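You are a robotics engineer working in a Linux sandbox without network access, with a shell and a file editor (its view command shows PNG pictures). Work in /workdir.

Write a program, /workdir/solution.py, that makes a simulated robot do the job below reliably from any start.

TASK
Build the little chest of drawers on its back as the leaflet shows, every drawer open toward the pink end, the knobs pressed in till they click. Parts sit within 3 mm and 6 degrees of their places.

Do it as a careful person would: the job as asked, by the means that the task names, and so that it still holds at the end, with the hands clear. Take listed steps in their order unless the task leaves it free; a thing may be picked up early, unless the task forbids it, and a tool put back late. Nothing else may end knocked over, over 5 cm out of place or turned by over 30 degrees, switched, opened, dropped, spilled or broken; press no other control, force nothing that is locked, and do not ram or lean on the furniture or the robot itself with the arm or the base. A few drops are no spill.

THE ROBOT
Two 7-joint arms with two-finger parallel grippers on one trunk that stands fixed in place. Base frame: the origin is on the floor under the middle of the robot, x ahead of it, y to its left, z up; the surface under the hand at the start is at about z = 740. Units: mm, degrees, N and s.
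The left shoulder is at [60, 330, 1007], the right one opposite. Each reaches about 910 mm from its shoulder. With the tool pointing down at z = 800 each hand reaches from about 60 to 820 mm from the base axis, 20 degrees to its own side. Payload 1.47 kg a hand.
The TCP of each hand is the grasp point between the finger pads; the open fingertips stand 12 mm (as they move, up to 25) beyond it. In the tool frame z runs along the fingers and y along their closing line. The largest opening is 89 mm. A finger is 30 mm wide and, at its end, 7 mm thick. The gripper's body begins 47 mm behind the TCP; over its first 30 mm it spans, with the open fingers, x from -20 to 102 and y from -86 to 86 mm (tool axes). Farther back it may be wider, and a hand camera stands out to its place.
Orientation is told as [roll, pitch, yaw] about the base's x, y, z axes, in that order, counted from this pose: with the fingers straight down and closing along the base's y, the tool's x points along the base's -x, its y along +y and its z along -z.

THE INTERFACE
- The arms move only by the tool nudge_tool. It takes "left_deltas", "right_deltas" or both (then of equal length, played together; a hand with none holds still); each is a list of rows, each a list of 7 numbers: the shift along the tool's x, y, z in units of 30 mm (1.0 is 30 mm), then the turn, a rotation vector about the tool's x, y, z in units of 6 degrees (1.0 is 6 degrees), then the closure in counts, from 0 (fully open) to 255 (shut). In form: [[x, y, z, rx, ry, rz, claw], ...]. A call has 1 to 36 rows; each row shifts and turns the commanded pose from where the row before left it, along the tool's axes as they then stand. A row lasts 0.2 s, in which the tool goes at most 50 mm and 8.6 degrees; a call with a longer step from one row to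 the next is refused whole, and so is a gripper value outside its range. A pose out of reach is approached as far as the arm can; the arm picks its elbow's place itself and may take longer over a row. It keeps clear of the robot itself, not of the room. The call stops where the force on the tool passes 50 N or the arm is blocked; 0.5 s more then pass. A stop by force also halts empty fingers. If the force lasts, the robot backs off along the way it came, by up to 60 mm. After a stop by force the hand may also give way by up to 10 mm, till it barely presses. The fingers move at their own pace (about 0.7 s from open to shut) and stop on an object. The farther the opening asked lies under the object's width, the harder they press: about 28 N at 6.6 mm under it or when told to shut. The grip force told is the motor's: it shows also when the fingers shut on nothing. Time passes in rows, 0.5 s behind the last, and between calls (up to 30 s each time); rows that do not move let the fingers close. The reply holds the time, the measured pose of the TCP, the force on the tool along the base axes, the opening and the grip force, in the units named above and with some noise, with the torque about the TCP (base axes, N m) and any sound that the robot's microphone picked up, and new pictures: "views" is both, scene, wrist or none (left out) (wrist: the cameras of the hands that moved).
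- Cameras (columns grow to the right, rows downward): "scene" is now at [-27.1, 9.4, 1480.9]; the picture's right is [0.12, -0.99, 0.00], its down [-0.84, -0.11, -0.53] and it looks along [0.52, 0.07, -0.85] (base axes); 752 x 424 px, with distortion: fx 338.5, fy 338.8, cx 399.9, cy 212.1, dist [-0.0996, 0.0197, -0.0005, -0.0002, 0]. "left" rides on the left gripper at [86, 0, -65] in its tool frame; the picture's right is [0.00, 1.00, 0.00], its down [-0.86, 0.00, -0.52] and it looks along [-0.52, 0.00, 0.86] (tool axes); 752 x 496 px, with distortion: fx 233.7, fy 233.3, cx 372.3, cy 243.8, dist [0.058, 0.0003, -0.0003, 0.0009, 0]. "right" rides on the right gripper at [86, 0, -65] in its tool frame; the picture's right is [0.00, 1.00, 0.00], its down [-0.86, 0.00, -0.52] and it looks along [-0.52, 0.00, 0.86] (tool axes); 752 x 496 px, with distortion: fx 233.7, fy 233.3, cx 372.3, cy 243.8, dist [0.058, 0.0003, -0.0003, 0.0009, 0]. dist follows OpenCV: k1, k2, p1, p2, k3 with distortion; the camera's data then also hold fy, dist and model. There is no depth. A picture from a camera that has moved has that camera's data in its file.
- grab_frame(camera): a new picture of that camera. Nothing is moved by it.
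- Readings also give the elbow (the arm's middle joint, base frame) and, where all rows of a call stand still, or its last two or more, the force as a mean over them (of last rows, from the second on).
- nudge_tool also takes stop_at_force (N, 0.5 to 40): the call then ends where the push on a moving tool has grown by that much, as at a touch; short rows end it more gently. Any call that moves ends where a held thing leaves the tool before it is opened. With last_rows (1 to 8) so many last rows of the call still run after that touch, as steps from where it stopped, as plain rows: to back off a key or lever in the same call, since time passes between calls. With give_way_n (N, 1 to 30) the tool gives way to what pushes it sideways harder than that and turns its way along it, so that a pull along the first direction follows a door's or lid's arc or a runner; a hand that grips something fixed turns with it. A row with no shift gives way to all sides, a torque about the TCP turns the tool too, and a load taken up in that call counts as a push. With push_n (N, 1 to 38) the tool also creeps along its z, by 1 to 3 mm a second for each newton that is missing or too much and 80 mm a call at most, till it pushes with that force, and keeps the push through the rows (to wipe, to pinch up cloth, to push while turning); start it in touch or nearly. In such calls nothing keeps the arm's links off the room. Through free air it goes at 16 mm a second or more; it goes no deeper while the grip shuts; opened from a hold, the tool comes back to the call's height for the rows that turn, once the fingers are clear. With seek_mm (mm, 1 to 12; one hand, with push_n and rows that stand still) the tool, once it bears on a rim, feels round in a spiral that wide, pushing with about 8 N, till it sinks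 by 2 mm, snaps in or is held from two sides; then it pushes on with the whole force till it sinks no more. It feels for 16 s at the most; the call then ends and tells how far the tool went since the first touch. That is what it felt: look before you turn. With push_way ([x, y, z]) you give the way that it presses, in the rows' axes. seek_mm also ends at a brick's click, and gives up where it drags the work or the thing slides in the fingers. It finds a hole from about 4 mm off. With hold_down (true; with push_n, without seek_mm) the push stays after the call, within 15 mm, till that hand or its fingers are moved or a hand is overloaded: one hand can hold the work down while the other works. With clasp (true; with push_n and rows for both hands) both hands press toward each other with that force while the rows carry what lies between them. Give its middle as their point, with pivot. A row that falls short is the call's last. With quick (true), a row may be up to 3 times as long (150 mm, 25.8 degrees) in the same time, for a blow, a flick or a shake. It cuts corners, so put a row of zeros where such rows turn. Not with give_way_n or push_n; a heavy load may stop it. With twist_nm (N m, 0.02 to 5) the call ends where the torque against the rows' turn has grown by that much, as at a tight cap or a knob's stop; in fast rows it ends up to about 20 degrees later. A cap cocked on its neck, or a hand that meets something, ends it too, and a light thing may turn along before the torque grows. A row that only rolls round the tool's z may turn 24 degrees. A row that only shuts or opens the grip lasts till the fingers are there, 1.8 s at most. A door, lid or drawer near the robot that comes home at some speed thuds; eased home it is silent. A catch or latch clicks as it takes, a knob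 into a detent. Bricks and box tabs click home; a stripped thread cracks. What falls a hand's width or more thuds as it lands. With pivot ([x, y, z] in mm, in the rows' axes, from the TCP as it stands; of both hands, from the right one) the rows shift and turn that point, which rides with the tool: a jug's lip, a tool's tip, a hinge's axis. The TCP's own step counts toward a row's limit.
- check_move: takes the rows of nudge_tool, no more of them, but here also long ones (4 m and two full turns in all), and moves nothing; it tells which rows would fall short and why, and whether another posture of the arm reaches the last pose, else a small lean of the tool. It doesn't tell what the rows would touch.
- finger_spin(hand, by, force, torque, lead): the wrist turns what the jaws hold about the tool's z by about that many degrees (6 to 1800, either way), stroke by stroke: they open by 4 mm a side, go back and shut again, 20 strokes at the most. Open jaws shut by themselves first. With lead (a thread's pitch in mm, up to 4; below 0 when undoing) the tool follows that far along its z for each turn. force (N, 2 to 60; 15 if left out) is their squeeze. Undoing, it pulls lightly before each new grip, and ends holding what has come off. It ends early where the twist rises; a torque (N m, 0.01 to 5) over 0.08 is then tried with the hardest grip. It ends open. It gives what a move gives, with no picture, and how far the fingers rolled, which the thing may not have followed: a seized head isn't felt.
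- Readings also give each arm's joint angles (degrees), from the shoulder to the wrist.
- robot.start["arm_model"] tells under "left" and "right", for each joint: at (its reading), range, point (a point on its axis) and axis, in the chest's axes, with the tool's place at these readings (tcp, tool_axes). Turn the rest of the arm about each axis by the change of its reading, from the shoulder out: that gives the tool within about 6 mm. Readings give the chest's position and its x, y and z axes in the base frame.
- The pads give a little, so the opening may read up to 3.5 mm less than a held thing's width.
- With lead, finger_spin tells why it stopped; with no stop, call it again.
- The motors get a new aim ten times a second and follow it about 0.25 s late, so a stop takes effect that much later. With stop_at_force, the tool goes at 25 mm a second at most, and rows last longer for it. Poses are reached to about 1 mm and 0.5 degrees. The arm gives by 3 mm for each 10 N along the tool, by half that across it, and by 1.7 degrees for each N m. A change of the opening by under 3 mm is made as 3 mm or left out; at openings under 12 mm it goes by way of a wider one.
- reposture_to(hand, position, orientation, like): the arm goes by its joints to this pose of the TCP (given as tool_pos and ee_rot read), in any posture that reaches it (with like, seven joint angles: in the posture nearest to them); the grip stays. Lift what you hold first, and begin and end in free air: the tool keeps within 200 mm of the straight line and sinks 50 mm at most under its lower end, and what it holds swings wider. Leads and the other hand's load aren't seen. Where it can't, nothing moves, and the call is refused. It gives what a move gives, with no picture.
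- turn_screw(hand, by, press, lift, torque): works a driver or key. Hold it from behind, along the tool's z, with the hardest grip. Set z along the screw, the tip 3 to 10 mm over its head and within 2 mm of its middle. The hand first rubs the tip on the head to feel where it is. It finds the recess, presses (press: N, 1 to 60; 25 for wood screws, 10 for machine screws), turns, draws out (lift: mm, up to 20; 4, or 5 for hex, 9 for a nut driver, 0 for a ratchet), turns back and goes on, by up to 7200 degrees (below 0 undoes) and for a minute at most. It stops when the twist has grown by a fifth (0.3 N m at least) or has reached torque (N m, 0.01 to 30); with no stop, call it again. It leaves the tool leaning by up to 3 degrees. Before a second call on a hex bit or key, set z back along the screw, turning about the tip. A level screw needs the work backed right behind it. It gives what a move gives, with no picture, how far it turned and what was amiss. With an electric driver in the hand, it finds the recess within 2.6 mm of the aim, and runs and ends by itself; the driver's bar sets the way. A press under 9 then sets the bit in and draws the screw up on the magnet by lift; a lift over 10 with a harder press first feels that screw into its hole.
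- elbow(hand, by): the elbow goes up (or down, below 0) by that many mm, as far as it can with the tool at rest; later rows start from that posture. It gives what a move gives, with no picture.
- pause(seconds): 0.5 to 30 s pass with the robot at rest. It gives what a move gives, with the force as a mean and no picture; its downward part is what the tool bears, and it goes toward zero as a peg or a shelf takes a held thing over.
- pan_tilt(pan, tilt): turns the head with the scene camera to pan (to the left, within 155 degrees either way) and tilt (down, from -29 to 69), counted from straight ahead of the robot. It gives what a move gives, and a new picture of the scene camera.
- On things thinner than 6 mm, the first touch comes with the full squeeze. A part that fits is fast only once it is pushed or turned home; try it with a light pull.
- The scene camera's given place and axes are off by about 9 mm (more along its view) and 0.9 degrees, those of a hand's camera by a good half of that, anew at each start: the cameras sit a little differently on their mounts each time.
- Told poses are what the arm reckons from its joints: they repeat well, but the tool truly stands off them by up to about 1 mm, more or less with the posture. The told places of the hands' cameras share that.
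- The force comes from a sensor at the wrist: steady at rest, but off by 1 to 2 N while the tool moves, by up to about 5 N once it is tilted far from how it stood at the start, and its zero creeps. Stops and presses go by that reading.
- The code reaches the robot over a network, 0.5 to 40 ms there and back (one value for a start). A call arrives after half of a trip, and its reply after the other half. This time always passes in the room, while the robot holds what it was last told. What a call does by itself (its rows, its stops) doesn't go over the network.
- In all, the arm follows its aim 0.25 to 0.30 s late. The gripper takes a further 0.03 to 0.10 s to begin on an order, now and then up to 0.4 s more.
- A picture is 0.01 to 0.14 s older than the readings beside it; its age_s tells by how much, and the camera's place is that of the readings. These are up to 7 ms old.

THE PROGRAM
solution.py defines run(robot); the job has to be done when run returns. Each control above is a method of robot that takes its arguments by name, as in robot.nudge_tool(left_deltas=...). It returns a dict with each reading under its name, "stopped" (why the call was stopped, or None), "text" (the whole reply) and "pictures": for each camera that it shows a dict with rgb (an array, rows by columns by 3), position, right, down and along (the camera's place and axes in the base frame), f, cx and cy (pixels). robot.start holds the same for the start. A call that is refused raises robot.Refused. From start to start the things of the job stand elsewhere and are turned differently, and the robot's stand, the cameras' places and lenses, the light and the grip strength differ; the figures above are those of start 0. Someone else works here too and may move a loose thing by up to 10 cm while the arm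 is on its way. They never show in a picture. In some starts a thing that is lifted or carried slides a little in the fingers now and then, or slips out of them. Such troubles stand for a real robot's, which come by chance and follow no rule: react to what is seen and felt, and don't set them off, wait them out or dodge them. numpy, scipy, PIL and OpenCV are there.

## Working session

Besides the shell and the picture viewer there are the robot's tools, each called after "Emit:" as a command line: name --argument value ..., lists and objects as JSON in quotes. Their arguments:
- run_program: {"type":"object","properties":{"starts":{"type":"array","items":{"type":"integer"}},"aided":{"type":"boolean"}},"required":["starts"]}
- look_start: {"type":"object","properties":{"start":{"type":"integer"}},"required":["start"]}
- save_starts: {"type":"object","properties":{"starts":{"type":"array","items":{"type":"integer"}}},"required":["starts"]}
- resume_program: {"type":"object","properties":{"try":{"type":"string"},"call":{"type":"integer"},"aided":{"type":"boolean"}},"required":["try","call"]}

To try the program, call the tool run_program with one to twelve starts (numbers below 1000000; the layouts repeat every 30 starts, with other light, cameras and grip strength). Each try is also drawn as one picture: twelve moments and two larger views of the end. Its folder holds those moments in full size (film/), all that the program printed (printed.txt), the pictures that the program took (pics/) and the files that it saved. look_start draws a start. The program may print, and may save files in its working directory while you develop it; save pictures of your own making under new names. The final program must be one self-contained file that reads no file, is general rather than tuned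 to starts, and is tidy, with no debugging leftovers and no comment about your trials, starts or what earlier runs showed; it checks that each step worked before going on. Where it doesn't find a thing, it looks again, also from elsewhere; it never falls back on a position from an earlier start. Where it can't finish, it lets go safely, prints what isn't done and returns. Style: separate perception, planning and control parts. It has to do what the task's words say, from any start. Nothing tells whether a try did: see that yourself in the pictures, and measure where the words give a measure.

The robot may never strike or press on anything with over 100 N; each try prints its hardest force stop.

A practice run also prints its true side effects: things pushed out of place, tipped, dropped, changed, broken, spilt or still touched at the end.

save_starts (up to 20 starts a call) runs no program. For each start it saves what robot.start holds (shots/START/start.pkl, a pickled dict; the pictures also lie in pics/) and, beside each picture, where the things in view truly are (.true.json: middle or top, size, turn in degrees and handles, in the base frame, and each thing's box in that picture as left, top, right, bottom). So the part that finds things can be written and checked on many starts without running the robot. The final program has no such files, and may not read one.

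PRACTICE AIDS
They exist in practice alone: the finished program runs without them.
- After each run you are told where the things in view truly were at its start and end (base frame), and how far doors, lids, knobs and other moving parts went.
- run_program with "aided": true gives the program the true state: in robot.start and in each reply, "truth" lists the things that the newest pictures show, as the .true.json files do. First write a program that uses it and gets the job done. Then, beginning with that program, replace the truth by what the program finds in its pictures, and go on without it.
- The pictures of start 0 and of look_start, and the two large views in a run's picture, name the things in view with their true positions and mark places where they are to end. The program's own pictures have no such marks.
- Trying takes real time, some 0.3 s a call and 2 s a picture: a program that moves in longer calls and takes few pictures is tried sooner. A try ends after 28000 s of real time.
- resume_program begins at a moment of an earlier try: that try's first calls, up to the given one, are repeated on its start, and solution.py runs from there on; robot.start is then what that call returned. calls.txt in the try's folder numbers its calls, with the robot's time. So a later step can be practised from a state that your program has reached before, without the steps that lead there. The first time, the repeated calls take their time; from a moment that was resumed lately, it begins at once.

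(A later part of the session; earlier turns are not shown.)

```bash
cd /workdir && cat src/50_motion_planning.py src/60_move_planning.py
```

```text
# ======================================================================================
# Planning: room for the hand and the arm, postures, and routes between them
# ======================================================================================

HAND_DOWN = np.diag([-1.0, 1.0, -1.0])


def tool_down(x, y, z, yaw):
    return flat_pose(x, y, z, yaw) @ pose(axes=HAND_DOWN)


def raised(frame, height):
    return shift(z=height) @ frame


def vantage(point, yaw, height):
    """The tool's pose for a picture of a point from that height over the table."""
    return tool_down(point[0], point[1], TABLE + height, yaw) @ shift(x=0.3 * (height + 35) - 86)


def posture_cost(joints):
    """Prefers a raised elbow and joints well inside their ranges."""
    def beyond(values, limit):
        return np.maximum(values - limit, 0)

    q = joints.T
    return ((q[2] / 60) ** 2 + (beyond(np.abs(q[0]), 70) / 40) ** 2 + (beyond(np.abs(q[6]), 135) / 15) ** 2
            + (beyond(np.abs(q[4]), 140) / 20) ** 2 + (beyond(-q[5], 60) / 20) ** 2 + (beyond(q[5], 125) / 20) ** 2
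            + (beyond(q[3], 150) / 15) ** 2 + (beyond(-q[3], -50) / 20) ** 2 + (beyond(-q[1], 45) / 25) ** 2)


class MotionPlanner:
    """Answers where a hand fits, how its arm can stand there, and how it gets there.

    `parking` holds each arm's joint angles for waiting; stances are planned with the other arm waiting there."""

    def __init__(self, world, hands):
        self.world, self.hands = world, hands
        self.parking = {}

    def room_for(self, shape, frame, skip=()):
        """How far a shape at that pose keeps from everything but the table and the things skipped."""
        points = apply(frame, shape.skin)
        if points[:, 2].min() < TABLE - 0.5:
            return points[:, 2].min() - TABLE
        near = [t for t in self.world.things
                if t not in skip and not t.lost and np.linalg.norm(t.middle - frame[:3, 3]) < 260]
        room = self.world.distance(points, self.world.solids(skip, near=frame[:3, 3])).min()
        if near:
            skins = np.concatenate([apply(t.pose, t.shape.skin) for t in near])
            room = min(room, shape.boxes.moved(frame).distance(skins).min())
        return room

    def room_for_hand(self, tools, opening, skip=()):
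        return min(self.room_for(hand_shape(round(opening)), tool, skip) for tool in tools)

    @staticmethod
    def _outline(hand, tools, opening, cargo):
        """Points on the hand and its cargo for each of the tool's poses."""
        points = hand_shape(round(opening)).skin[::5]
        if cargo is not None:
            points = np.vstack([points, apply(cargo[1], cargo[0].shape.hull.surface(30.0))])
        return points @ tools[:, :3, :3].transpose(0, 2, 1) + tools[:, None, :3, 3]

    def room_for_arm(self, hand, joints, opening, cargo=None, whole=False):
        """For rows of joint angles: the arm's distance from the room and the robot; if `whole`, the hand's too."""
        tools, balls = hand.arm.body(joints)
        radii = ARM_BALLS[:, 4]
        outline = self._outline(hand, tools, opening, cargo)
        solids = self.world.solids([h.load for h in self.hands] + [cargo and cargo[0]], coarse=True)
        room = (np.minimum(self.world.distance(balls, solids), balls[:, :, 2] - TABLE) - radii).min(1)
        if whole:
            room = np.minimum(room, np.minimum(self.world.distance(outline, solids), outline[:, :, 2] - TABLE).min(1))

        def apart(points, sizes, others, other_sizes):
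            distances = np.linalg.norm(points[:, :, None] - others[:, None], axis=3)
            return (distances - np.reshape(sizes, (-1, 1)) - other_sizes).min((1, 2))

        other, = [h for h in self.hands if h is not hand]
        other_tool, other_balls = other.arm.body(other.joints if whole else self.parking.get(other, other.joints))
        other_hand = (hand_shape(round(other.opening)).boxes.moved(other_tool[0]) + STAND)
        rooms = [room, apart(balls, radii, other_balls, radii), apart(outline, 0, other_balls, radii),
                 apart(outline, 0, balls[:, :7], radii[:7]), apart(balls[:, 8:], radii[8:], balls[:, :2], radii[:2]),
                 other_hand.distance(outline.reshape(-1, 3)).reshape(len(tools), -1).min(1),
                 (other_hand.distance(balls[:, 2:].reshape(-1, 3)).reshape(len(tools), -1) - radii[2:]).min(1)]
        return np.min(rooms, 0)

    def stance(self, hand, tools, opening=WIDEST, cargo=None):
        """The best posture at the first pose from which the arm goes straight on to the others, and its cost."""
        if np.linalg.norm(tools[-1][:3, 3] - hand.arm.shoulder) > 920:
            return None, math.inf
        options = [hand.arm.postures(tool) for tool in tools]
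        if not all(len(o) for o in options):
            return None, math.inf
        first = options[0][np.argsort(posture_cost(options[0]))[:160:2]]
        cost, current = np.zeros(len(first)), first
        for others in [first] + options[1:]:
            jumps = np.linalg.norm(current[:, None] - others[None], axis=2)
            current = others[jumps.argmin(1)]
            room = self.room_for_arm(hand, current, opening, cargo)
            cost = np.maximum(cost, posture_cost(current) + (np.maximum(50 - room, 0) / 18) ** 2)
            cost[(room < 10) | (jumps.min(1) > 70)] = math.inf
        best = np.argmin(cost + np.linalg.norm(first - hand.joints, axis=1) / 400)
        return (first[best], cost[best]) if cost[best] < 12 else (None, math.inf)

    def lookout(self, hand, point, yaw, height):
        """The tool's pose nearest to that vantage which the arm reaches with ease; None if there is none."""
        for share, swing in itertools.product(np.arange(0, 0.6, 0.06), (0, 25, -25)):
            tool = vantage(point + share * (hand.arm.shoulder - point), yaw + swing, height)
            if self.room_for_hand([tool], WIDEST) > 30 and self.stance(hand, [tool])[1] < 3:
                return tool
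        return None

    def toucher(self, point):
        """The hand and the tool's pose for touching a point from above with the shut fingertips."""
        tools = [tool_down(*point, yaw) @ shift(z=-fingertip(0)) for yaw in range(0, 360, 30)]
        return min(itertools.product(self.hands, tools), key=lambda option: self.stance(
            option[0], [raised(option[1], 60), option[1]], 0)[1] + max(20 - self.room_for_hand([raised(option[1], 20)], 0), 0))

    def route(self, hand, goal, attempt=0):
        """Postures that lead the arm by its joints to the goal, clear of everything; None if none is found."""
        start, cargo = hand.joints, hand.cargo
        ends = self.room_for_arm(hand, np.array([start, goal]), hand.opening, cargo, True)

        def steps(a, b, size):
            return np.linspace(a, b, int(np.abs(b - a).max() / size) + 2)

        def free(stops):
            path = np.concatenate([steps(a, b, 4.0) for a, b in zip(stops, stops[1:])])
            away = [np.abs(path - end).max(1) for end in (start, goal)]
            needed = np.min([np.full(len(path), 22.0)] + [e - 3 + 0.5 * a for e, a in zip(ends, away)], 0)
            return (self.room_for_arm(hand, path, hand.opening, cargo, True) > needed).all()

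        def lifted(joints, height):
            options = hand.arm.postures(raised(hand.arm.body(joints)[0][0], height))
            return options[np.linalg.norm(options - joints, axis=1).argmin()] if len(options) else joints

        def candidates():
            yield []
            for height in (60, 140):
                yield [lifted((start + goal) / 2, height)]
                yield [lifted(start, height), lifted(goal, height)]
            dice = np.random.default_rng(attempt)
            low, high = hand.arm.limits[:, 0] + 12, hand.arm.limits[:, 1] - 12
            for k in range(150):
                middle = np.clip((start + goal) / 2 + dice.normal(0, 12 + k / 5, 7), low, high)
                yield [lifted(start, 60), middle, lifted(goal, 60)] if k % 2 else [middle]

        for vias in itertools.islice(candidates(), attempt, None):
            stops = [start] + vias + [goal]
            if free(stops):
                return [q for a, b in zip(stops, stops[1:]) for q in steps(a, b, 100.0)[1:]]
        return None

# ======================================================================================
# Planning: grips, the places in the chest, and which hand takes what where
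# ======================================================================================

HOVER = 60.0     # a hand arrives this high over a grip
# How high over its seat each kind of part is when it first meets the chest
ENTRY = {"sleeve": 13.0, "long divider": DEPTH, "cross divider": DEPTH, "drawer": DEPTH, "knob": KNOB_TIP - KNOB_COLLAR}


class Grip:
    """The tool's pose in a part's axes, the width between the pads, and the opening to go in with.

    `short` is how far over its seat the part has to be let go; None if the grip only serves to move it about."""

    def __init__(self, tool, width, opening, cost=0.0, short=None):
        self.tool, self.width, self.opening, self.cost, self.short = tool, width, opening, cost, short


def pinch(point, yaw, width, depth, lean=0.0):
    """The tool's pose when the fingertips reach that deep past a point."""
    return tool_down(*point, yaw) @ turn(y=lean) @ shift(z=depth - fingertip(width))


def centred(held, meant):
    """A part's pose in the tool's axes once the pads have shut on it: they square it and push it to their middle."""
    slip = held @ inverse(meant)
    squared = turn(y=rotation_vector(slip)[1]) @ meant
    return shift(*(apply(slip, (0, 0, 15)) - apply(squared @ inverse(meant), (0, 0, 15))) * (1, 0, 1)) @ squared


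def sleeve_grips():
    for quarter, along, yaw in itertools.product((0, 90, 180, 270), (0, -28, 28), (0, 180)):
        point = along, 60.0 if quarter % 180 else 65.6, DEPTH
        yield Grip(turn(z=quarter) @ pinch(point, yaw, 4.9, 24), 4.9, 26, abs(along) / 20, 0)


def divider_grips(places):
    for along, yaw in itertools.product(places, (0, 180)):
        yield Grip(pinch((along, 0, DEPTH), yaw, 3, 17), 3, 22, 0, 0)


def drawer_grips():
    """From above by its sides; and slantwise over an edge, to stand it up again."""
    for yaw, aside, opening in itertools.product((90, -90), (0, -9, 9), (70, 62)):
        yield Grip(pinch((0, aside, DEPTH), yaw, 54, 15), 54, opening, abs(aside) / 9 + (70 - opening) / 8, 17)
    for yaw, aside in itertools.product((0, 180), (-16, 16)):
        yield Grip(pinch((aside, 0, DEPTH), yaw, 38, 15), 38, 48, 5, 17)
    for yaw, side, upturned in itertools.product((0, 90, 180, 270), (1, -1), (0, 180)):
        width, reach = (54, 19) if yaw % 180 else (38, 27)
        edge = apply(turn(z=yaw), (-side * reach, 0, DEPTH))
        flip = spun(np.eye(4), SHAPES["drawer"], 1) if upturned else np.eye(4)
        yield Grip(flip @ pinch(edge, yaw, width, 24, -45 * side), width, width + 14, 3)


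def knob_grips():
    """For a knob that lies with its x axis up. The first lets a level hand stand it on its peg."""
    def low_pinch(yaw, width, middle, lean, inset):
        reach = (KNOB_RADIUS - 1 - inset * math.sin(math.radians(abs(lean)))) / math.cos(math.radians(lean))
        corner = shift(np.sign(lean) * (15 - inset), 0, reach - fingertip(width))
        return turn(y=90) @ tool_down(middle, 0, 0, yaw) @ turn(y=lean) @ corner

    for opening, cost in ((28, 0), (21, 1.5)):
        yield Grip(low_pinch(0, 14, 0, -7, 23.5), 14, opening, cost, 0)
    for yaw, side, (lean, inset) in itertools.product((0, 90, 180, 270), (1, -1), ((2, 15), (12, 4), (28, 5), (42, 4.5))):
        width, middle = (22, 6.5) if yaw % 180 else (14, 0)
        yield Grip(low_pinch(yaw, width, middle, side * lean, inset), width, width + 8, 1 + lean / 20 + (width - 14) / 3)


GRIPS = {"sleeve": list(sleeve_grips()), "long divider": list(divider_grips((0,))),
         "cross divider": list(divider_grips((-21, 21))), "drawer": list(drawer_grips()), "knob": list(knob_grips())}


def places_for(thing, world):
    """The free places of the chest that a part may take, in the back's axes."""
    if thing.kind == "drawer":
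        places = [shift(x, ROWS[thing.colour], FLOOR) for x in (-COLUMN, COLUMN)]
    elif thing.kind == "knob":
        places = [shift(x, y, FLOOR + DEPTH + KNOB_COLLAR) @ turn(z=yaw)
                  for x in (-COLUMN, COLUMN) for y in ROWS.values() for yaw in range(0, 360, 15)]
    elif thing.kind == "cross divider":
        places = [flat_pose(0, y, FLOOR, yaw) for y in (-ROW / 2, ROW / 2) for yaw in (0, 180)]
    else:
        places = [flat_pose(0, 0, FLOOR, yaw) for yaw in ((0, 180) if thing.kind == "sleeve" else (90, -90))]
    taken = [t.place for t in world.chest if t.kind == thing.kind]
    return [place for place in places if all(gap(place, other)[0] > 10 for other in taken)]


class Move:
    """One hand takes a thing with a grip, and either builds it in at `place` or sets it down at `spot`."""

    def __init__(self, cost, thing, hand, grip, place=None, spot=None):
        self.cost, self.thing, self.hand, self.grip, self.place, self.spot = cost, thing, hand, grip, place, spot


class MovePlanner:
    """Chooses the next move."""

    def __init__(self, world, motion):
        self.world, self.motion = world, motion
        self._stances = {}

    def _stance_cost(self, hand, tool, height, opening):
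        """The cost of the arm's posture for coming down from that height; poses within a few mm share their answer."""
        key = hand.side, height, tuple(np.round(tool[:3] / (0.05, 0.05, 0.05, 5)).ravel())
        if key not in self._stances:
            self._stances[key] = self.motion.stance(hand, [raised(tool, height), tool], opening)[1]
        return self._stances[key]

    def _takes(self, thing, frame, grips, hands=None):
        """The cost of each hand and grip that can take the thing from that pose, or leave it there."""
        costs = {}
        for grip in grips:
            tool = frame @ grip.tool
            if tool[2, 2] < -0.66:
                room = self.motion.room_for_hand([tool, raised(tool, 25)], grip.opening, [thing])
                for hand in (hands or self.motion.hands) if room > 1 else ():
                    cost = self._stance_cost(hand, tool, HOVER, grip.opening) + (max(7 - room, 0) / 3) ** 2
                    if cost < math.inf:
                        costs[hand, grip] = cost + grip.cost
        return costs

    def _build_cost(self, thing, hand, grip, place):
        tool = raised(self.world.seat(place) @ grip.tool, grip.short)
        skip = [thing] + (self.world.chest if thing.kind != "knob" else [])
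        room = self.motion.room_for_hand([tool], grip.width + 8, skip)
        if room < 2:
            return math.inf
        return self._stance_cost(hand, tool, ENTRY[thing.kind] + 40, grip.width) + (max(4 - room, 0) / 1.5) ** 2

    def _knob_outlook(self, thing, places):
        """For each free hole: the least cost of the holes that are left once it has its knob."""
        holes = sorted({tuple(place[:2, 3]) for place in places})
        grip, ways = GRIPS["knob"][0], {hole: [] for hole in holes}
        knobs = {hole: thing.shape.skin + self.world.seat(shift(*hole, places[0][2, 3]))[:3, 3] for hole in holes}
        for place in places:
            cost = min(self._build_cost(thing, hand, grip, place) for hand in self.motion.hands)
            fingers = hand_shape(grip.width + 8).boxes.moved(self.world.seat(place) @ grip.tool)
            barred_by = {hole for hole in holes if fingers.distance(knobs[hole]).min() < 4}
            ways[tuple(place[:2, 3])].append((min(cost, 50), barred_by))

        @functools.lru_cache(maxsize=None)
        def rest(filled):
            return min((min([cost for cost, barred_by in ways[hole] if not barred_by & filled] + [50])
                        + rest(filled | {hole}) for hole in holes if hole not in filled), default=0)

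        return {hole: rest(frozenset([hole])) for hole in holes}

    def _builder(self, thing):
        """A function that gives the cost and the best place for building the part in with a hand and a grip."""
        places = places_for(thing, self.world)
        outlook = self._knob_outlook(thing, places) if thing.kind == "knob" else {}
        least = min(outlook.values(), default=0)

        @functools.lru_cache(maxsize=None)
        def best(hand, grip):
            return min(((self._build_cost(thing, hand, grip, place) + outlook.get(tuple(place[:2, 3]), 0) - least, place)
                        for place in places), key=lambda option: option[0])

        return best

    def _spots(self, thing):
        """Resting poses on clear table near the chest, the best first."""
        points = Grid(25.0).at(TABLE + 5).reshape(-1, 3)
        radius = np.linalg.norm(thing.shape.half[:2])
        points = points[self.world.on_table(points, radius + 35)]
        room = self.world.distance(points, self.world.solids([thing], coarse=True)) - radius
        reach = np.max([np.linalg.norm((points - hand.arm.shoulder)[:, :2], axis=1) for hand in self.motion.hands], 0)
        merit = np.minimum(room, 60) - np.maximum(reach - 600, 0) / 3 - 1000 * (room < 12)
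        for _ in range(8):
            point = points[merit.argmax()]
            if merit.max() > -500:
                yield point * (1, 1, 0)
            merit[np.linalg.norm(points - point, axis=1) < 55] = -1000

    def _relay(self, thing, builder, takes):
        """The best move to a spot of the table from which the thing can be built in, or at least handled better."""
        takes = sorted(takes.items(), key=lambda take: take[1])[:6]
        fitting = [grip for grip in GRIPS[thing.kind] if grip.short is not None and grip.cost < 1]
        upturned = thing.kind == "drawer" and thing.pose[2, 2] < -0.5
        rests = [RESTS[thing.kind][1][0], shift(z=TABLE + 19) @ turn(x=-90) @ shift(z=-DEPTH / 2)] if upturned else \
            [shift(z=TABLE) if thing.kind == "sleeve" else RESTS[thing.kind][0][0]]
        best = None
        for rank, point in enumerate(self._spots(thing) if takes else ()):
            for rest, yaw in itertools.product(rests, range(0, 360, 45)):
                spot = flat_pose(*point, yaw) @ rest
                onward = 0 if upturned else min((cost + builder(*key)[0] for key, cost in
                                                 self._takes(thing, spot, fitting).items()), default=math.inf)
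                for (hand, grip), cost in takes:
                    cost += onward + rank / 2
                    if cost < (best.cost if best else math.inf):
                        cost += self._takes(thing, spot, [grip], [hand]).get((hand, grip), math.inf)
                        if cost < (best.cost if best else math.inf):
                            best = Move(cost, thing, hand, grip, spot=spot)
            if best and best.cost < takes[0][1] + 4 + 2 * rank:
                break
        return best

    def next_move(self, things):
        """The best move for one of these parts: straight into the chest if one can go there. None if there is none."""
        self._stances = {key: cost for key, cost in self._stances.items() if cost < math.inf}
        builders, moves = {}, []
        for thing in things:
            if str(thing) not in builders:
                builders[str(thing)] = self._builder(thing)
            fitting = [grip for grip in GRIPS[thing.kind] if grip.short is not None]
            for (hand, grip), cost in self._takes(thing, thing.pose, fitting).items():
                more, place = builders[str(thing)](hand, grip)
                moves.append(Move(cost + more, thing, hand, grip, place=place))
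        best = min(moves, key=lambda move: move.cost, default=None)
        if best is None or best.cost > 9:
            for thing in things if things[0].kind not in DIVIDERS else ():
                relay = self._relay(thing, builders[str(thing)], self._takes(thing, thing.pose, GRIPS[thing.kind]))
                if relay and (best is None or relay.cost + 5 < best.cost):
                    return relay
        return best if best and best.cost < math.inf else None

    def onward(self, move):
        """The best move for a part that is still in the hand."""
        thing, hand, grip = move.thing, move.hand, move.grip
        builder = self._builder(thing)
        cost, place = (math.inf, None) if grip.short is None else builder(hand, grip)
        if cost < math.inf or thing.kind in DIVIDERS:
            return Move(cost, thing, hand, grip, place=place)
        return self._relay(thing, builder, {(hand, grip): 0})
```

```bash
cd /workdir && cat src/70_control.py
```

```text
# ======================================================================================
# Control: the robot and its hands
# ======================================================================================


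class Failed(Exception):
    """A step did not work out; the message says how."""


class Refused(Failed):
    """The robot refused a call, and nothing moved."""


class Rig:
    """The robot, with its latest readings and the sounds that it has heard."""

    def __init__(self, robot):
        self.robot, self.readings = robot, dict(robot.start)
        self.head, self.sounds = Camera(), []
        self.hands = [Hand(self, "left"), Hand(self, "right")]

    def call(self, control, **arguments):
        try:
            reply = getattr(self.robot, control)(**arguments)
        except self.robot.Refused as refusal:
            raise Refused(f"{control} was refused: {refusal}") from refusal
        self.readings.update(reply)
        self.sounds += re.findall(r"^heard: (.*)", reply.get("text", ""), re.MULTILINE)
        for hand in self.hands:
            if hand.load is not None:
                hand.load.pose = hand.tool @ hand.grip
        return reply

    @property
    def clicked(self):
        return any("snap" in sound or "click" in sound for sound in self.sounds)

    def screens(self, but=None):
        """Boxes round the arms and hands, which hide what lies behind them."""
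        boxes = Boxes()
        for hand in self.hands:
            if hand is not but:
                balls = hand.arm.body(hand.joints)[1][0]
                boxes += Boxes([pose(b) for b in balls], np.tile(ARM_BALLS[:, 4:], 3))
                boxes += hand_shape(round(hand.opening)).boxes.moved(hand.tool).grown(10)
        return boxes

    def first_pictures(self):
        pictures = self.robot.start["pictures"]
        return [Picture(pictures["scene"], self.head, screens=self.screens())] + [
            hand.picture(pictures[hand.side]) for hand in self.hands]

    def overview(self, pan=None, tilt=None):
        """A picture of the scene camera, after turning the head if that is asked."""
        reply = self.call("grab_frame", camera="scene") if pan is None else self.call("pan_tilt", pan=pan, tilt=tilt)
        return Picture(reply["pictures"]["scene"], self.head, screens=self.screens())


class Hand:
    """One arm with its gripper and camera. `aim` is the commanded pose, `grip` the load's pose in the tool's axes."""

    def __init__(self, rig, side):
        self.rig, self.side = rig, side
        chest = pose(rig.readings["chest position"], np.array(rig.readings["chest axes"]).T)
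        self.arm = Arm(rig.readings["arm_model"][side], chest)
        self.camera = Camera()
        self.aim = self.tool
        self.claw = 0.0
        self.load = self.grip = None

    def _reading(self, name):
        return np.array(self.rig.readings[f"{self.side}_{name}"], float)

    @property
    def tool(self):
        axes = Rotation.from_euler("xyz", self._reading("ee_rot"), degrees=True).as_matrix()
        return pose(self._reading("tool_pos"), axes @ HAND_DOWN)

    @property
    def joints(self):
        return self._reading("joint angles")

    @property
    def opening(self):
        return float(self._reading("opening"))

    @property
    def force(self):
        return self._reading("force")

    @property
    def cargo(self):
        return None if self.load is None else (self.load, self.grip)

    def _play(self, rows, **options):
        rows = [[float(v) for v in row] + [float(self.claw)] for row in rows]
        return self.rig.call("nudge_tool", **{f"{self.side}_deltas": rows}, **options)

    def move(self, *targets, step=25.0, rest=0, **options):
        """Goes straight from pose to pose. Gives the reason if it was stopped on the way."""
        rows, frames = [], [self.aim]
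        for target in targets:
            start = frames[-1]
            way, swing = target[:3, 3] - start[:3, 3], rotation_vector(inverse(start) @ target)
            count = max(1, math.ceil(np.linalg.norm(way) / step), math.ceil(np.linalg.norm(swing) / 6))
            for k in range(1, count + 1):
                rows.append([*(way @ frames[-1][:3, :3] / count / 30), *(swing / count / 6)])
                frames.append(pose(start[:3, 3] + way * k / count, start[:3, :3] @ rotation(swing * k / count)))
        rows += [[0] * 6] * rest
        for first in range(0, len(rows), 36):
            stopped = self._play(rows[first:first + 36], **options)["stopped"]
            if stopped:
                self.aim = self._aim_after_stop(stopped, frames)
                return stopped
        self.aim = frames[-1]
        return None

    def go(self, target, **options):
        """A move through free air."""
        stopped = self.move(target, **options)
        if stopped:
            raise Failed(f"the {self.side} hand was stopped: {stopped}")

    def corrected(self, target):
        """The aim that turns the tool as the target is turned, given how it now stands off its aim."""
        return pose(target[:3, 3], (target @ inverse(self.tool) @ self.aim)[:3, :3])

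    def hold(self, thing, grip):
        self.load, self.grip, thing.pose = thing, grip, self.tool @ grip

    def _aim_after_stop(self, reason, frames):
        tool = self.tool
        if "row's line" not in reason:
            return tool
        options = []
        for start, end in zip(frames, frames[1:]):
            way = end[:3, 3] - start[:3, 3]
            share = np.clip((tool[:3, 3] - start[:3, 3]) @ way / max(way @ way, 1e-9), 0, 1)
            options.append(pose(start[:3, 3] + share * way, end[:3, :3]))
        return min(options, key=lambda frame: gap(frame, tool)[0])

    def press(self, force, rows=3, **options):
        """Creeps down until it pushes with that force. Gives the reply."""
        way = [float(v) for v in -self.aim[2, :3]]
        reply = self._play([[0] * 6] * rows, push_n=force, push_way=way, **options)
        self.aim = self.tool if "seek_mm" in options else raised(self.aim, self.tool[2, 3] - self.aim[2, 3])
        return reply

    def set_opening(self, opening):
        self.claw = float(np.clip(255 * (1 - opening / WIDEST), 0, 255))
        self._play([[0] * 6])

    def reposture(self, joints, target=None):
        target = self.arm.body(joints)[0][0] if target is None else target
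        angles = Rotation.from_matrix(target[:3, :3] @ HAND_DOWN).as_euler("xyz", degrees=True)
        reply = self.rig.call("reposture_to", hand=self.side, position=[float(v) for v in target[:3, 3]],
                              orientation=[float(v) for v in angles], like=[float(v) for v in joints])
        self.aim = self.tool if reply["stopped"] else target
        return reply["stopped"]

    def picture(self, data):
        own = (finger_boxes(self.opening) + PALM).grown(1.0).moved(self.tool)
        return Picture(data, self.camera, self.tool, own + self.rig.screens(but=self))

    def look(self):
        """A picture of the hand's camera, taken with the arm at rest."""
        pictures = self._play([[0] * 6], views="wrist")["pictures"]
        return self.picture(pictures.get(self.side) or self.rig.call("grab_frame", camera=self.side)["pictures"][self.side])
```

```bash
cd /workdir && cat src/80_job.py
```

```text
# ======================================================================================
# Control: getting about and looking
# ======================================================================================


class Scout:
    """Takes the hands from place to place and gathers the pictures that keep the world up to date."""

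    def __init__(self, rig, world, motion):
        self.rig, self.world, self.motion, self.tracker = rig, world, motion, Tracker(world)

    def _drive(self, hand, joints, tool=None):
        for attempt in range(3):
            route = self.motion.route(hand, joints, attempt)
            if route is None:
                break
            try:
                for stop in route:
                    stopped = hand.reposture(stop, tool if stop is route[-1] else None)
                    if stopped:
                        raise Failed(f"the {hand.side} arm was stopped on its way: {stopped}")
                return
            except Refused:
                continue
        raise Failed(f"the {hand.side} arm has no free way")

    def park(self, hand):
        if np.abs(hand.joints - self.motion.parking[hand])[3:].max() > 10 or gap(
                hand.tool, hand.arm.body(self.motion.parking[hand])[0][0])[0] > 20:
            self._drive(hand, self.motion.parking[hand])

    def travel(self, hand, tool, then=()):
        """Brings the tool to a pose, in a posture that leads straight on to the further poses."""
        joints, _ = self.motion.stance(hand, [tool, *then], hand.opening, hand.cargo)
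        if joints is None:
            raise Failed(f"the {hand.side} hand can't get there")
        for other in self.rig.hands:
            if other is not hand:
                self.park(other)
        self._drive(hand, joints, tool)

    def view(self, hand, point, yaw, height):
        """A list with a picture of that point; it is empty if the hand can't get there."""
        tool = self.motion.lookout(hand, point, yaw, height)
        if tool is None:
            return []
        self.travel(hand, tool)
        if hand.load is None and hand.opening < WIDEST - 3:
            hand.set_opening(WIDEST)
        return [hand.look()]

    def close_view(self, point, yaw, height=170):
        """A view by the nearer hand; the yaw is counted from looking back toward its shoulder."""
        hand = min(self.rig.hands, key=lambda h: np.linalg.norm(h.arm.shoulder - point))
        away = point - hand.arm.shoulder
        return self.view(hand, point, math.degrees(math.atan2(away[1], away[0])) + 180 + yaw, height)

    def overview(self):
        for hand in self.rig.hands:
            self.park(hand)
        return self.rig.overview(5, 54)

    def _measure_room(self, pictures, margin):
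        self.world.extent, fixtures = measure_room(pictures)
        if self.world.extent is None:
            raise Failed("the table was not seen")
        self.world.fixtures = fixtures.grown(margin)

    def survey(self):
        """Finds the room and the parts, and calibrates the cameras on the drawers."""
        world, tracker, (left, right) = self.world, self.tracker, self.rig.hands
        self._measure_room(self.rig.first_pictures(), 25)
        for hand in self.rig.hands:
            waiting = tool_down(290, hand.arm.shoulder[1] * 0.97, TABLE + 350, math.copysign(90, hand.arm.shoulder[1]))
            joints = self.motion.stance(hand, [waiting])[0]
            self.motion.parking[hand] = hand.joints if joints is None else joints
        scene = self.overview()
        frame_parts, drawers = world.find("back") + world.find("sleeve"), world.find("drawer")
        coloured = [t for t in drawers if t.colour != "white"]
        for thing in frame_parts + coloured:
            tracker.glimpse(thing, [scene])

        def middle(things):
            table = np.array([np.mean(world.extent[:2]), 0, TABLE])
            return np.mean([t.middle for t in things if not t.lost] or [table], 0)

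        back, sleeve, group = middle(frame_parts[:1]), middle(frame_parts[1:]), middle(coloured)
        rack = (rack_spots([scene], world, world.solids().grown(5)) or [sleeve])[0]
        rounds = {left: [((sleeve + rack) / 2, 100, 230), (group + (0, 40, 0), 45, 170), (group + (0, 40, 0), 180, 210),
                         (group + (0, 40, 0), -90, 160), (back, -90, 220)],
                  right: [(group, -90, 170), (group + (200, 0, 0), -40, 220), (group + (60, 0, 0), 180, 210),
                          (group, 90, 160), ((back + group) / 2 + (150, 0, 0), 130, 220)]}
        pictures = [p for hand, views in rounds.items() for view in views for p in self.view(hand, *view)]
        for thing in coloured:
            tracker.glimpse(thing, pictures)
        calibrate_on_holes(pictures + [scene], [t for t in coloured if not t.lost])
        self._measure_room(pictures, 0)
        for thing in coloured + frame_parts + [t for t in drawers if t not in coloured]:
            if thing.lost or not tracker.follow(thing, pictures):
                thing.lost = True
                tracker.seek(thing, pictures, [UPRIGHT])
        calibrate_on_holes(pictures + [scene], [t for t in drawers if not t.lost])
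        tracker.seek_in_rack([t for t in world.things if t.kind in DIVIDERS], pictures)
        for thing in world.find("knob"):
            tracker.seek(thing, pictures, RESTS["knob"][:1])
        world.clutter = Clutter(pictures, world)

    def survey_knobs(self):
        """Looks closely at the knobs and at what lies round them."""
        knobs, pictures = [t for t in self.world.find("knob") if not t.lost], []
        for yaw in (60, -60):
            looked = []
            for knob in sorted(knobs, key=lambda t: t.middle[1] * yaw):
                if all(np.linalg.norm(knob.middle - point) > 90 for point in looked):
                    looked.append(np.mean([t.middle for t in knobs if np.linalg.norm(t.middle - knob.middle) < 120], 0))
                    pictures += self.close_view(looked[-1], yaw, 100)
        for knob in knobs:
            knob.lost = not self.tracker.follow(knob, pictures)
        self.world.clutter.add(pictures, self.world)

    def look_for(self, thing):
        """Looks for a lost thing: where it was last seen, where the head sees its like, and all over the table."""
        pictures = []

        def stations():
            if thing.pose[2, 3] > 0:
                yield thing.middle, 60, 210
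                yield thing.middle, -60, 210
            scene = self.overview()
            for _, frame in search([scene], thing.kind, thing.colour, RESTS[thing.kind], self.world, [thing], 2)[:3]:
                yield frame[:3, 3], 0, 190
            x0, x1, y0, y1 = self.world.extent
            for y, x in itertools.product(np.linspace(y1 - 150, max(y0, -500) + 100, 4), (x0 + 130, x0 + 380)):
                yield np.array([x, y, TABLE]), 30, 230

        for station in stations():
            pictures += self.close_view(*station)
            if pictures and self.tracker.seek(thing, pictures):
                closer = self.close_view(thing.middle, 70, 130) + self.close_view(thing.middle, -70, 130)
                pictures += closer
                if self.tracker.follow(thing, closer):
                    return
                thing.lost = True
        raise Failed(f"the {thing} was not found")

# ======================================================================================
# Control: taking parts, building them in, and the job
# ======================================================================================


class Fitter:
    """Carries out a move, and checks each step of it."""

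    def __init__(self, scout):
        self.scout, self.world, self.tracker, self.sounds = scout, scout.world, scout.tracker, scout.rig.sounds

    def _find_again(self, thing, picture):
        """Refines the pose of the thing about to be taken; a move planned for another pose is given up."""
        before = thing.pose
        if not self.tracker.follow(thing, [picture]):
            thing.lost = True
            raise Failed(f"the {thing} is not where it was")
        distance, angle = gap(before, thing.pose)
        if distance > 8 or angle > 20:
            raise Failed(f"the {thing} lies otherwise than thought")

    def take(self, move):
        thing, hand, grip = move.thing, move.hand, move.grip
        tool = thing.pose @ grip.tool
        self.scout.travel(hand, raised(tool, HOVER), [tool])
        hand.set_opening(grip.opening)
        self._find_again(thing, hand.look())
        tool = thing.pose @ grip.tool
        clear = apply(thing.pose, thing.shape.skin)[:, 2].max() + 8 - apply(tool, hand_shape(grip.width).skin)[:, 2].min()
        hand.go(raised(tool, clear), step=12)
        self._find_again(thing, hand.look())
        tool = thing.pose @ grip.tool
        hand.go(raised(tool, clear - 3))
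        if hand.move(tool, step=3, stop_at_force=4) and hand.tool[2, 3] > tool[2, 3] + 2:
            raise Failed(f"the fingers met something on their way round the {thing}")
        hand.set_opening(0)
        if abs(hand.opening - grip.width + 1) > 3.5 or hand.opening < 0.8:
            raise Failed(f"the fingers shut to {hand.opening:.1f} mm on the {thing}")
        hand.hold(thing, centred(inverse(hand.tool) @ thing.pose, inverse(grip.tool)))
        hand.go(raised(hand.aim, 25), step=5)
        hand.go(raised(hand.aim, 90))
        self._check_hold(move)

    @staticmethod
    def _holds(move):
        return move.hand.opening > max(move.grip.width - 5, 0.8)

    def _check_hold(self, move):
        if not self._holds(move):
            move.hand.load, move.thing.lost = None, True
            raise Failed(f"the {move.thing} slipped out")

    def _measure_hold(self, move, picture):
        self._check_hold(move)
        frame, merit = self.tracker.held_pose(move.thing, picture, move.hand.opening)
        if merit > 0.3:
            move.hand.hold(move.thing, inverse(picture.tool) @ frame)

    def _let_go(self, move):
        move.hand.set_opening(move.grip.width + 9)
        move.hand.load = None

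    def set_down(self, move):
        hand = move.hand
        tool = move.spot @ inverse(hand.grip)
        self.scout.travel(hand, raised(tool, HOVER), [tool])
        self._measure_hold(move, hand.look())
        tool = move.spot @ inverse(hand.grip)
        hand.go(raised(tool, HOVER - 5))
        hand.move(raised(tool, 6), step=5, stop_at_force=5)
        hand.move(raised(tool, -2), step=1.5, stop_at_force=3)
        self._check_hold(move)
        self._let_go(move)
        move.thing.pose = move.spot
        hand.go(raised(hand.aim, HOVER + 20))
        if not self.tracker.follow(move.thing, [hand.look()]):
            move.thing.lost = True

    def _aim_at_seat(self, move):
        """Measures the held part and the chest in one picture. Gives the tool's pose with the part in its seat."""
        picture = move.hand.look()
        self._measure_hold(move, picture)
        if not self.tracker.follow_chest([picture]):
            self.world.base.lost = True
            raise Failed("the chest is not where it was")
        return self.tracker.opening_for(move.thing, move.place, picture) @ inverse(move.hand.grip)

    def _line_up(self, move, tool):
        """Brings the part to just over the chest, in line with its seat. Gives the tool's pose with the part seated."""
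        hand, entry = move.hand, ENTRY[move.thing.kind]
        hand.go(raised(tool, entry + 5), step=10, rest=1)
        tool = hand.corrected(self._aim_at_seat(move))
        hand.go(raised(tool, entry + 2), rest=1)
        return tool

    def _slide_in(self, move, tool):
        """Lowers the part into its seat; a drawer only so far that it slides home when it is let go.

        Where the part meets a rim, it is lifted and lined up anew."""
        hand, entry, short = move.hand, ENTRY[move.thing.kind], move.grip.short

        def height():
            return hand.tool[2, 3] - tool[2, 3]

        outward = self.world.seat(move.place)[:3, :2] * np.where(move.place[:2, 3] < 0, -1, 1)
        dodges = [(0, 0), (0, 0), (1, 0), (0, 1), (0, -1), (-1, 0), (1, 1), (-1, -1), (1, -1), (-1, 1)]
        for dodge in dodges:
            tool = pose(outward @ dodge * 0.5) @ self._line_up(move, tool)
            hand.move(raised(tool, entry - 4), step=1, stop_at_force=3)
            if height() < entry - 3:
                break
        else:
            raise Failed(f"the {move.thing} does not go in")
        for dodge in dodges[1:]:
            aim = pose(outward @ dodge * 0.8) @ tool
            if any(dodge):
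                hand.go(raised(aim, height() + 3))
            if not hand.move(raised(aim, short + 4), step=3, stop_at_force=5):
                hand.move(raised(aim, short or -1.5), step=1.5, stop_at_force=6)
            if height() < (0.55 * DEPTH if short else 1.5):
                return
        raise Failed(f"the {move.thing} is stuck {height():.0f} mm over its seat")

    def _click_in(self, move, tool):
        """Feels the knob's peg into its hole and presses on it. Tells whether it clicked."""
        hand = move.hand
        for reach in (3, 3, 4, 5):
            tool = self._line_up(move, tool)
            self.sounds.clear()
            hand.move(raised(tool, -1), step=1, stop_at_force=3)
            hand.press(15, seek_mm=reach)
            inside = hand.tool[2, 3] - tool[2, 3] < 3.5
            if inside and not self.scout.rig.clicked:
                hand.press(26, rows=8)
            if inside or self.scout.rig.clicked:
                return self.scout.rig.clicked
            hand.go(raised(hand.aim, 5))
        raise Failed("the knob does not find its hole")

    def press_home(self, thing, force):
        """Presses on a built-in part with the shut fingertips. Gives how high over its seat it then stands."""
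        tops = [g.tool @ shift(z=fingertip(g.width)) for g in GRIPS[thing.kind][:1]]
        local = apply(tops[0], (0, 0, 0)) * (thing.kind != "knob")
        top = apply(self.world.seat(thing.place), (*local[:2], thing.shape.skin[:, 2].max()))
        hand, tool = self.scout.motion.toucher(top)
        self.scout.travel(hand, raised(tool, HOVER), [tool])
        hand.set_opening(0)
        hand.go(raised(tool, 35 if thing.kind != "knob" else 10), step=10)
        hand.move(raised(tool, -1), step=2, stop_at_force=4)
        self.sounds.clear()
        hand.press(force, rows=12)
        hand.press(2, rows=6)
        height = hand.tool[2, 3] - tool[2, 3]
        hand.go(raised(hand.aim, HOVER))
        return height

    def build_in(self, move):
        thing, hand = move.thing, move.hand
        tool = self.world.seat(move.place) @ inverse(hand.grip)
        self.scout.travel(hand, raised(tool, ENTRY[thing.kind] + 40), [raised(tool, move.grip.short)])
        tool = self._aim_at_seat(move)
        home = self._click_in(move, tool) if thing.kind == "knob" else self._slide_in(move, tool)
        self._check_hold(move)
        self._let_go(move)
        thing.place, thing.pose = move.place, self.world.seat(move.place)
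        hand.go(raised(hand.aim, 25), step=8)
        hand.go(raised(hand.aim, 45))
        picture = hand.look()
        self.tracker.follow_chest([picture])
        if thing.kind != "knob":
            height = self.tracker.height_over_seat(thing, picture)
            home = height is not None and height < 2
        if not home and self.press_home(thing, 37 if thing.kind == "knob" else 10) > 2 and not self.scout.rig.clicked:
            raise Failed(f"the {thing} is not home")

    def carry_out(self, move):
        if move.hand.load is None:
            self.take(move)
        if move.place is None:
            self.set_down(move)
        else:
            self.build_in(move)

    def withdraw(self, move):
        """After a failure: raises the hand, with the part if it still holds that."""
        hand = move.hand
        if hand.load is not None:
            hand.set_opening(0)
            if not self._holds(move):
                hand.load, move.thing.lost = None, True
        elif hand.claw > 250 and hand.opening > 0.8:
            hand.set_opening(hand.opening + 9)
        height = max(TABLE + 150 - hand.tool[2, 3], 0)
        hand.move(raised(hand.aim, min(height, 20)), step=5)
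        hand.move(raised(hand.aim, max(height - 20, 0)), step=15)


class Abort(Exception):
    pass


class Job:
    """Builds the parts in, in the leaflet's order."""

    def __init__(self, robot):
        self.rig, self.world = Rig(robot), World()
        for kind, colour, count in KIT:
            self.world.things += [Thing(kind, np.eye(4), colour, lost=True) for _ in range(count)]
        self.world.find("back")[0].place = np.eye(4)
        motion = MotionPlanner(self.world, self.rig.hands)
        self.planner, self.scout = MovePlanner(self.world, motion), Scout(self.rig, self.world, motion)
        self.fitter, self.move = Fitter(self.scout), None

    def _step(self, things):
        for thing in [self.world.base] + things:
            if thing.lost:
                self.scout.look_for(thing)
        if self.move is not None and self.move.hand.load is not None:
            self.move = self.planner.onward(self.move)
        else:
            self.move = self.planner.next_move(things)
        if self.move is None:
            raise Abort(f"no hand can take the {things[0]}")
        self.fitter.carry_out(self.move)

    def build(self):
        self.scout.survey()
        for kind in ENTRY:
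            failures = 0
            if kind == "knob":
                self.scout.survey_knobs()
            while things := [t for t in self.world.find(kind) if t.place is None]:
                try:
                    self._step(things)
                except Failed as failure:
                    print(failure)
                    failures += 1
                    if failures > 6:
                        raise Abort(str(failure)) from failure
                    if self.move:
                        self.fitter.withdraw(self.move)
        self.scout.overview()


def run(robot):
    job = Job(robot)
    try:
        job.build()
    except (Abort, Failed) as failure:
        print("Not done:", failure)
```

```bash
cd /workdir && cat dev/x_log.py dev/x_common.py dev/pv.py dev/sum.sh; ls dev runs shots | head -80
```

```text
import time as _time, traceback as _tb
_out=open('dev.txt','w');_state={'rig':None,'n':0,'truth':None,'job':None};SNAP=[]
def note(*a):
    r=_state['rig'];_out.write('%4d %4.0fs cpu%4.0f p%-3d '%(_state['n'],r.readings['time_s'] if r else 0,_time.process_time(),len(LOG)-1)+' '.join(str(x) for x in a)+'\n');_out.flush()
def vec(F): return np.r_[F[:3,3],rotation_vector(F)]
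def short(s): return None if not s else s[:75]
_call=Rig.call
def call(self,control,**k):
    _state['rig']=self;_state['n']+=1
    try: r=_call(self,control,**k)
    except Failed as e: note('REFUSED',str(e)[:200]);raise
    t=r.get('truth')
    if t: _state['truth']=t['things'] if isinstance(t,dict) else t
    h=re.findall(r"^heard: (.*)",r.get('text',''),re.M)
    if h: note('HEARD',h)
    if r.get('stopped') and 'as much as was asked' not in r['stopped']: note('STOP',control,r['stopped'][:160])
    return r
Rig.call=call
def terr(thing,F=None):
    F=thing.pose if F is None else F
    try: c=[t for t in truth_things(_state['truth'] or []) if t.kind==thing.kind and t.colour==thing.colour]
    except Exception: return ''
    if not c: return ''
    m=apply(F,thing.shape.middle);t=min(c,key=lambda t:np.linalg.norm(t.middle-m))
    return 'terr %s %.1f'%(m-t.middle,wrap(yaw_of(F)-yaw_of(t.pose),360 if thing.kind=='drawer' else 180) if thing.kind!='knob' else gap(F,t.pose)[1])
def wrapm(cls,name,fmt,before=None):
    f=getattr(cls,name)
    def g(self,*a,**k):
        b=before(self,*a,**k) if before else None
        r=f(self,*a,**k)
        s=fmt(self,r,b,*a,**k)
        if s: note(s)
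        return r
    setattr(cls,name,g)
def snap(tag):
    j=_state['job'];SNAP.append((len(LOG)-1,tag,[(t.kind,t.colour,t.pose.copy(),t.place,t.lost) for t in j.world.things]))
_fit0=Tracker._fit
def _fit1(self,*a,**k):
    r=_fit0(self,*a,**k);_state['merit']=r[1];return r
Tracker._fit=_fit1
wrapm(Tracker,'follow',lambda s,r,b,t,p:(snap('follow'),f'follow {t} {r} m{_state["merit"]:.2f} d{gap(b,t.pose)[0]:.1f}/{gap(b,t.pose)[1]:.1f} {terr(t)}')[1],lambda s,t,p:t.pose.copy())
wrapm(Tracker,'seek',lambda s,r,b,t,*a:(snap('seek'),f'seek {t} {r} {t.middle} up{t.pose[2,:3]} {terr(t)}')[1])
wrapm(Tracker,'held_pose',lambda s,r,b,t,p,o:f'held {t} m{r[1]:.2f} d{vec(shift(z=-15)@inverse(p.tool)@r[0]@inverse(b)@p.tool@shift(z=15))} {terr(t,r[0])}',lambda s,t,p,o:t.pose.copy())
wrapm(Tracker,'height_over_seat',lambda s,r,b,t,p:f'height {t} {r}')
wrapm(MovePlanner,'next_move',lambda s,r,b,t:'PLAN none' if r is None else f'PLAN {r.thing} {r.thing.middle} {r.hand.side} g{GRIPS[r.thing.kind].index(r.grip)} c{r.cost:.1f} '+(f'place {r.place[:2,3]} {yaw_of(r.place):.0f}' if r.place is not None else f'spot {r.spot[:3,3]}'))
def _mv(s,r,b,*t,**k):
    if 'stop_at_force' in k: return f'  guard {k["stop_at_force"]} {"stop" if r else "free"} err{err(s,t[-1])} F{s.force}'
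wrapm(Hand,'move',_mv)
wrapm(Hand,'press',lambda s,r,b,f,**k:f'  press {f} {k} d{s.tool[:3,3]-b} F{s.force}',lambda s,*a,**k:s.tool[:3,3])
wrapm(Hand,'set_opening',lambda s,r,b,o:f'  shut {s.opening}' if o==0 else None)
wrapm(Scout,'travel',lambda s,r,b,h,t,*a:f'  at {h.side} {t[:3,3].round()} q{h.joints.round()}' if a else None)
_cal=calibrate_on_holes
def calibrate_on_holes(p,d):
    r=_cal(p,d);note('calibrated',r,[vec(c.correction) for c in dict.fromkeys(x.camera for x in p)]);return r
_F=Failed.__init__
def _Fi(self,m): _F(self,m);note('FAILED',m[:200]);snap('failed')
Failed.__init__=_Fi
_J=Job.__init__
def _Ji(self,robot): _J(self,robot);_state['job']=self
Job.__init__=_Ji
_run=run
def run(robot):
    try: _run(robot)
    except Exception: note(_tb.format_exc());print('EXC',_tb.format_exc()[-300:])
    finally:
        w=_state['job'].world;note('END',[str(t) for t in w.things if t.place is None])
        dump_log(dict(snap=SNAP,extent=w.extent,fixtures=(w.fixtures.frames,w.fixtures.halves),clutter=None if w.clutter is None else w.clutter.field.astype(np.float16)))

import pickle
np.set_printoptions(suppress=True,precision=2,linewidth=200)
KINDS={'gold chest back':'back','blue chest sleeve':'sleeve','two-slot divider':'long divider','one-slot divider':'cross divider','drawer knob':'knob'}
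def truth_things(items):
    out=[]
    for t in items:
        c=np.array(t['centre'],float);n=t['name']
        if n=='drawer knob':
            a=rotation((0,0,t['yaw']))[:,0];F=pose(c-6.5*a,np.array([UP,np.cross(-a,UP),-a]).T);out.append(Thing('knob',F))
        elif n in KINDS or n.endswith('little drawer'):
            k=KINDS.get(n,'drawer');out.append(Thing(k,flat_pose(c[0],c[1],c[2]-t['size'][2]/2,t['yaw']),n.split()[0] if k=='drawer' else None))
    return out
def truth_world(items):
    w=World();seen=set()
    for t in truth_things(items):
        key=tuple(np.round(t.middle))
        if key not in seen: seen.add(key);w.things.append(t)
    l=w.find('long divider');x0,y0=l[0].pose[:2,3] if l else (489,300)
    w.fixtures=Boxes.spanning((-400,1400,y0+180,y0+400,0,2500),(x0+39,x0+79,y0-520,y0-302,740,752))+Boxes.spanning((0,200,-203,203,0,290)).moved(shift(x0+130,y0-142,740)@turn(y=25))
    return w
def travel(pl,h,target,also=()):
    q,c=pl.stance(h,[target,*also],h.opening,h.cargo)
    if q is None: print('no stance',h.side,target[:3,3]);return False
    r=pl.route(h,q)
    if r is None: print('no route');return False
    t0=h.rig.readings['time_s']
    for k,j in enumerate(r):
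        s=h.reposture(j,target if k==len(r)-1 else None)
        if s or np.abs(h.joints-j).max()>4: print('  rep',s,j,h.joints-j)
    print(h.side,'at',target[:3,3],'q',np.round(q),'cost %.1f'%c,'n',len(r),'dt %.1f'%(h.rig.readings['time_s']-t0))
    return True
def err(h,T=None):
    T=h.aim if T is None else T
    return np.r_[h.tool[:3,3]-T[:3,3],rotation_vector(h.tool[:3,:3]@T[:3,:3].T)]
LOG=[]
_init=Picture.__init__
def _logged(self,data,camera,tool=None,screens=None):
    _init(self,data,camera,tool,screens);self.index=len(LOG)
    LOG.append(dict(position=np.array(data['position']),tool=tool,screens=(self.screens.frames,self.screens.halves),correction=camera.correction.copy()))
def dump_log(extra=None): pickle.dump((LOG,extra),open('log.pkl','wb'))
Picture.__init__=_logged
# usage: pv.py run idx[,idx..] [k] [crop x0,y0,x1,y1] [noov]
exec(open('dev/base.py').read())
def open_run(d):
    P,cams,ex=load_run(d)
    for p in P:
        if p is not None: c=Camera();c.correction=p.logged;c.table_colour=p.camera.table_colour;p.camera=c
    return P,ex
def world_at(ex,i,first=False):
    s=[x for x in ex['snap'] if x[0]<=i];s=s[-1] if not first else [x for x in ex['snap'] if x[0]>=i][0]
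    w=World();w.extent=ex['extent'];w.fixtures=Boxes(*ex['fixtures'])
    for k,c,F,pl,lost in s[2]: t=Thing(k,F,c,lost);t.place=pl;w.things.append(t)
    return w
if __name__=='__main__' and len(sys.argv)>2 and sys.argv[0].endswith('pv.py'):
    P,ex=open_run('runs/'+sys.argv[1]);k=int(sys.argv[3]) if len(sys.argv)>3 else 1;box=[int(v) for v in sys.argv[4].split(',')] if len(sys.argv)>4 and ',' in sys.argv[4] else None;ims=[]
    for i in map(int,sys.argv[2].split(',')):
        w=world_at(ex,i);p=P[i];it=[] if 'noov' in sys.argv else [(t.shape,t.pose,w.solids([t]).grown(-.2)) if t.kind!='knob' else apply(t.pose,[(0,0,0),(0,0,-17.5)]) for t in w.things if not t.lost]
        ims.append(overlay(p,it,k,box,0.8))
    vt.save('v/a.png',grid(ims,min(len(ims),max(1,1600//ims[0].shape[1]))))
class FR:
    def __init__(s,st): s.start=st
def offline(d,i,first=False):
    P,ex=open_run('runs/'+d);w=world_at(ex,i,first);n=int(d.split('start')[1])%30
    rig=Rig(FR(pickle.load(open(f'shots/{n}/start.pkl','rb'))));mo=MotionPlanner(w,rig.hands)
    if ex['clutter'] is not None: w.clutter=Clutter.__new__(Clutter);w.clutter.grid=Grid(2.0);w.clutter.field=ex['clutter'].astype(np.float32)
    for h in rig.hands: mo.parking[h]=mo.stance(h,[tool_down(290,h.arm.shoulder[1]*.97,TABLE+350,math.copysign(90,h.arm.shoulder[1]))])[0]
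    return P,w,mo,MovePlanner(w,mo)
#!/bin/bash
# summary of a run number: failures, sounds, end
for d in /workdir/runs/$1_start*; do echo "== $(basename $d)"; grep -E "FAILED|END|Traceback|Error|REFUSED|PLAN none|spot|HEARD.*thud|STOP" $d/dev.txt | grep -v "sank and bears" | cut -c1-${2:-170}; done
dev:
a1.py
a2.py
a3.py
base.py
c1.py
g1.py
m1.py
m2.py
m3.py
m4.py
m5.py
p1.py
p2.py
p3.py
p4.py
p5.py
p6.py
p7.py
p8.py
pv.py
sum.sh
t1.py
vt.py
x1.py
x2.py
x_common.py
x_log.py
xkin.py
xlib.py

runs:
002_start1
004_start1
005_start1
006_start1
007_start1
008_start12
008_start17
008_start2
008_start22
008_start27
008_start7
009_start2
010_start2
010_start3
010_start4
011_start4
012_start4

shots:
0
1
10
11
12
13
14
15
16
17
18
19
2
20
21
22
23
24
25
26
27
28
29
3
4
5
6
7
8
```

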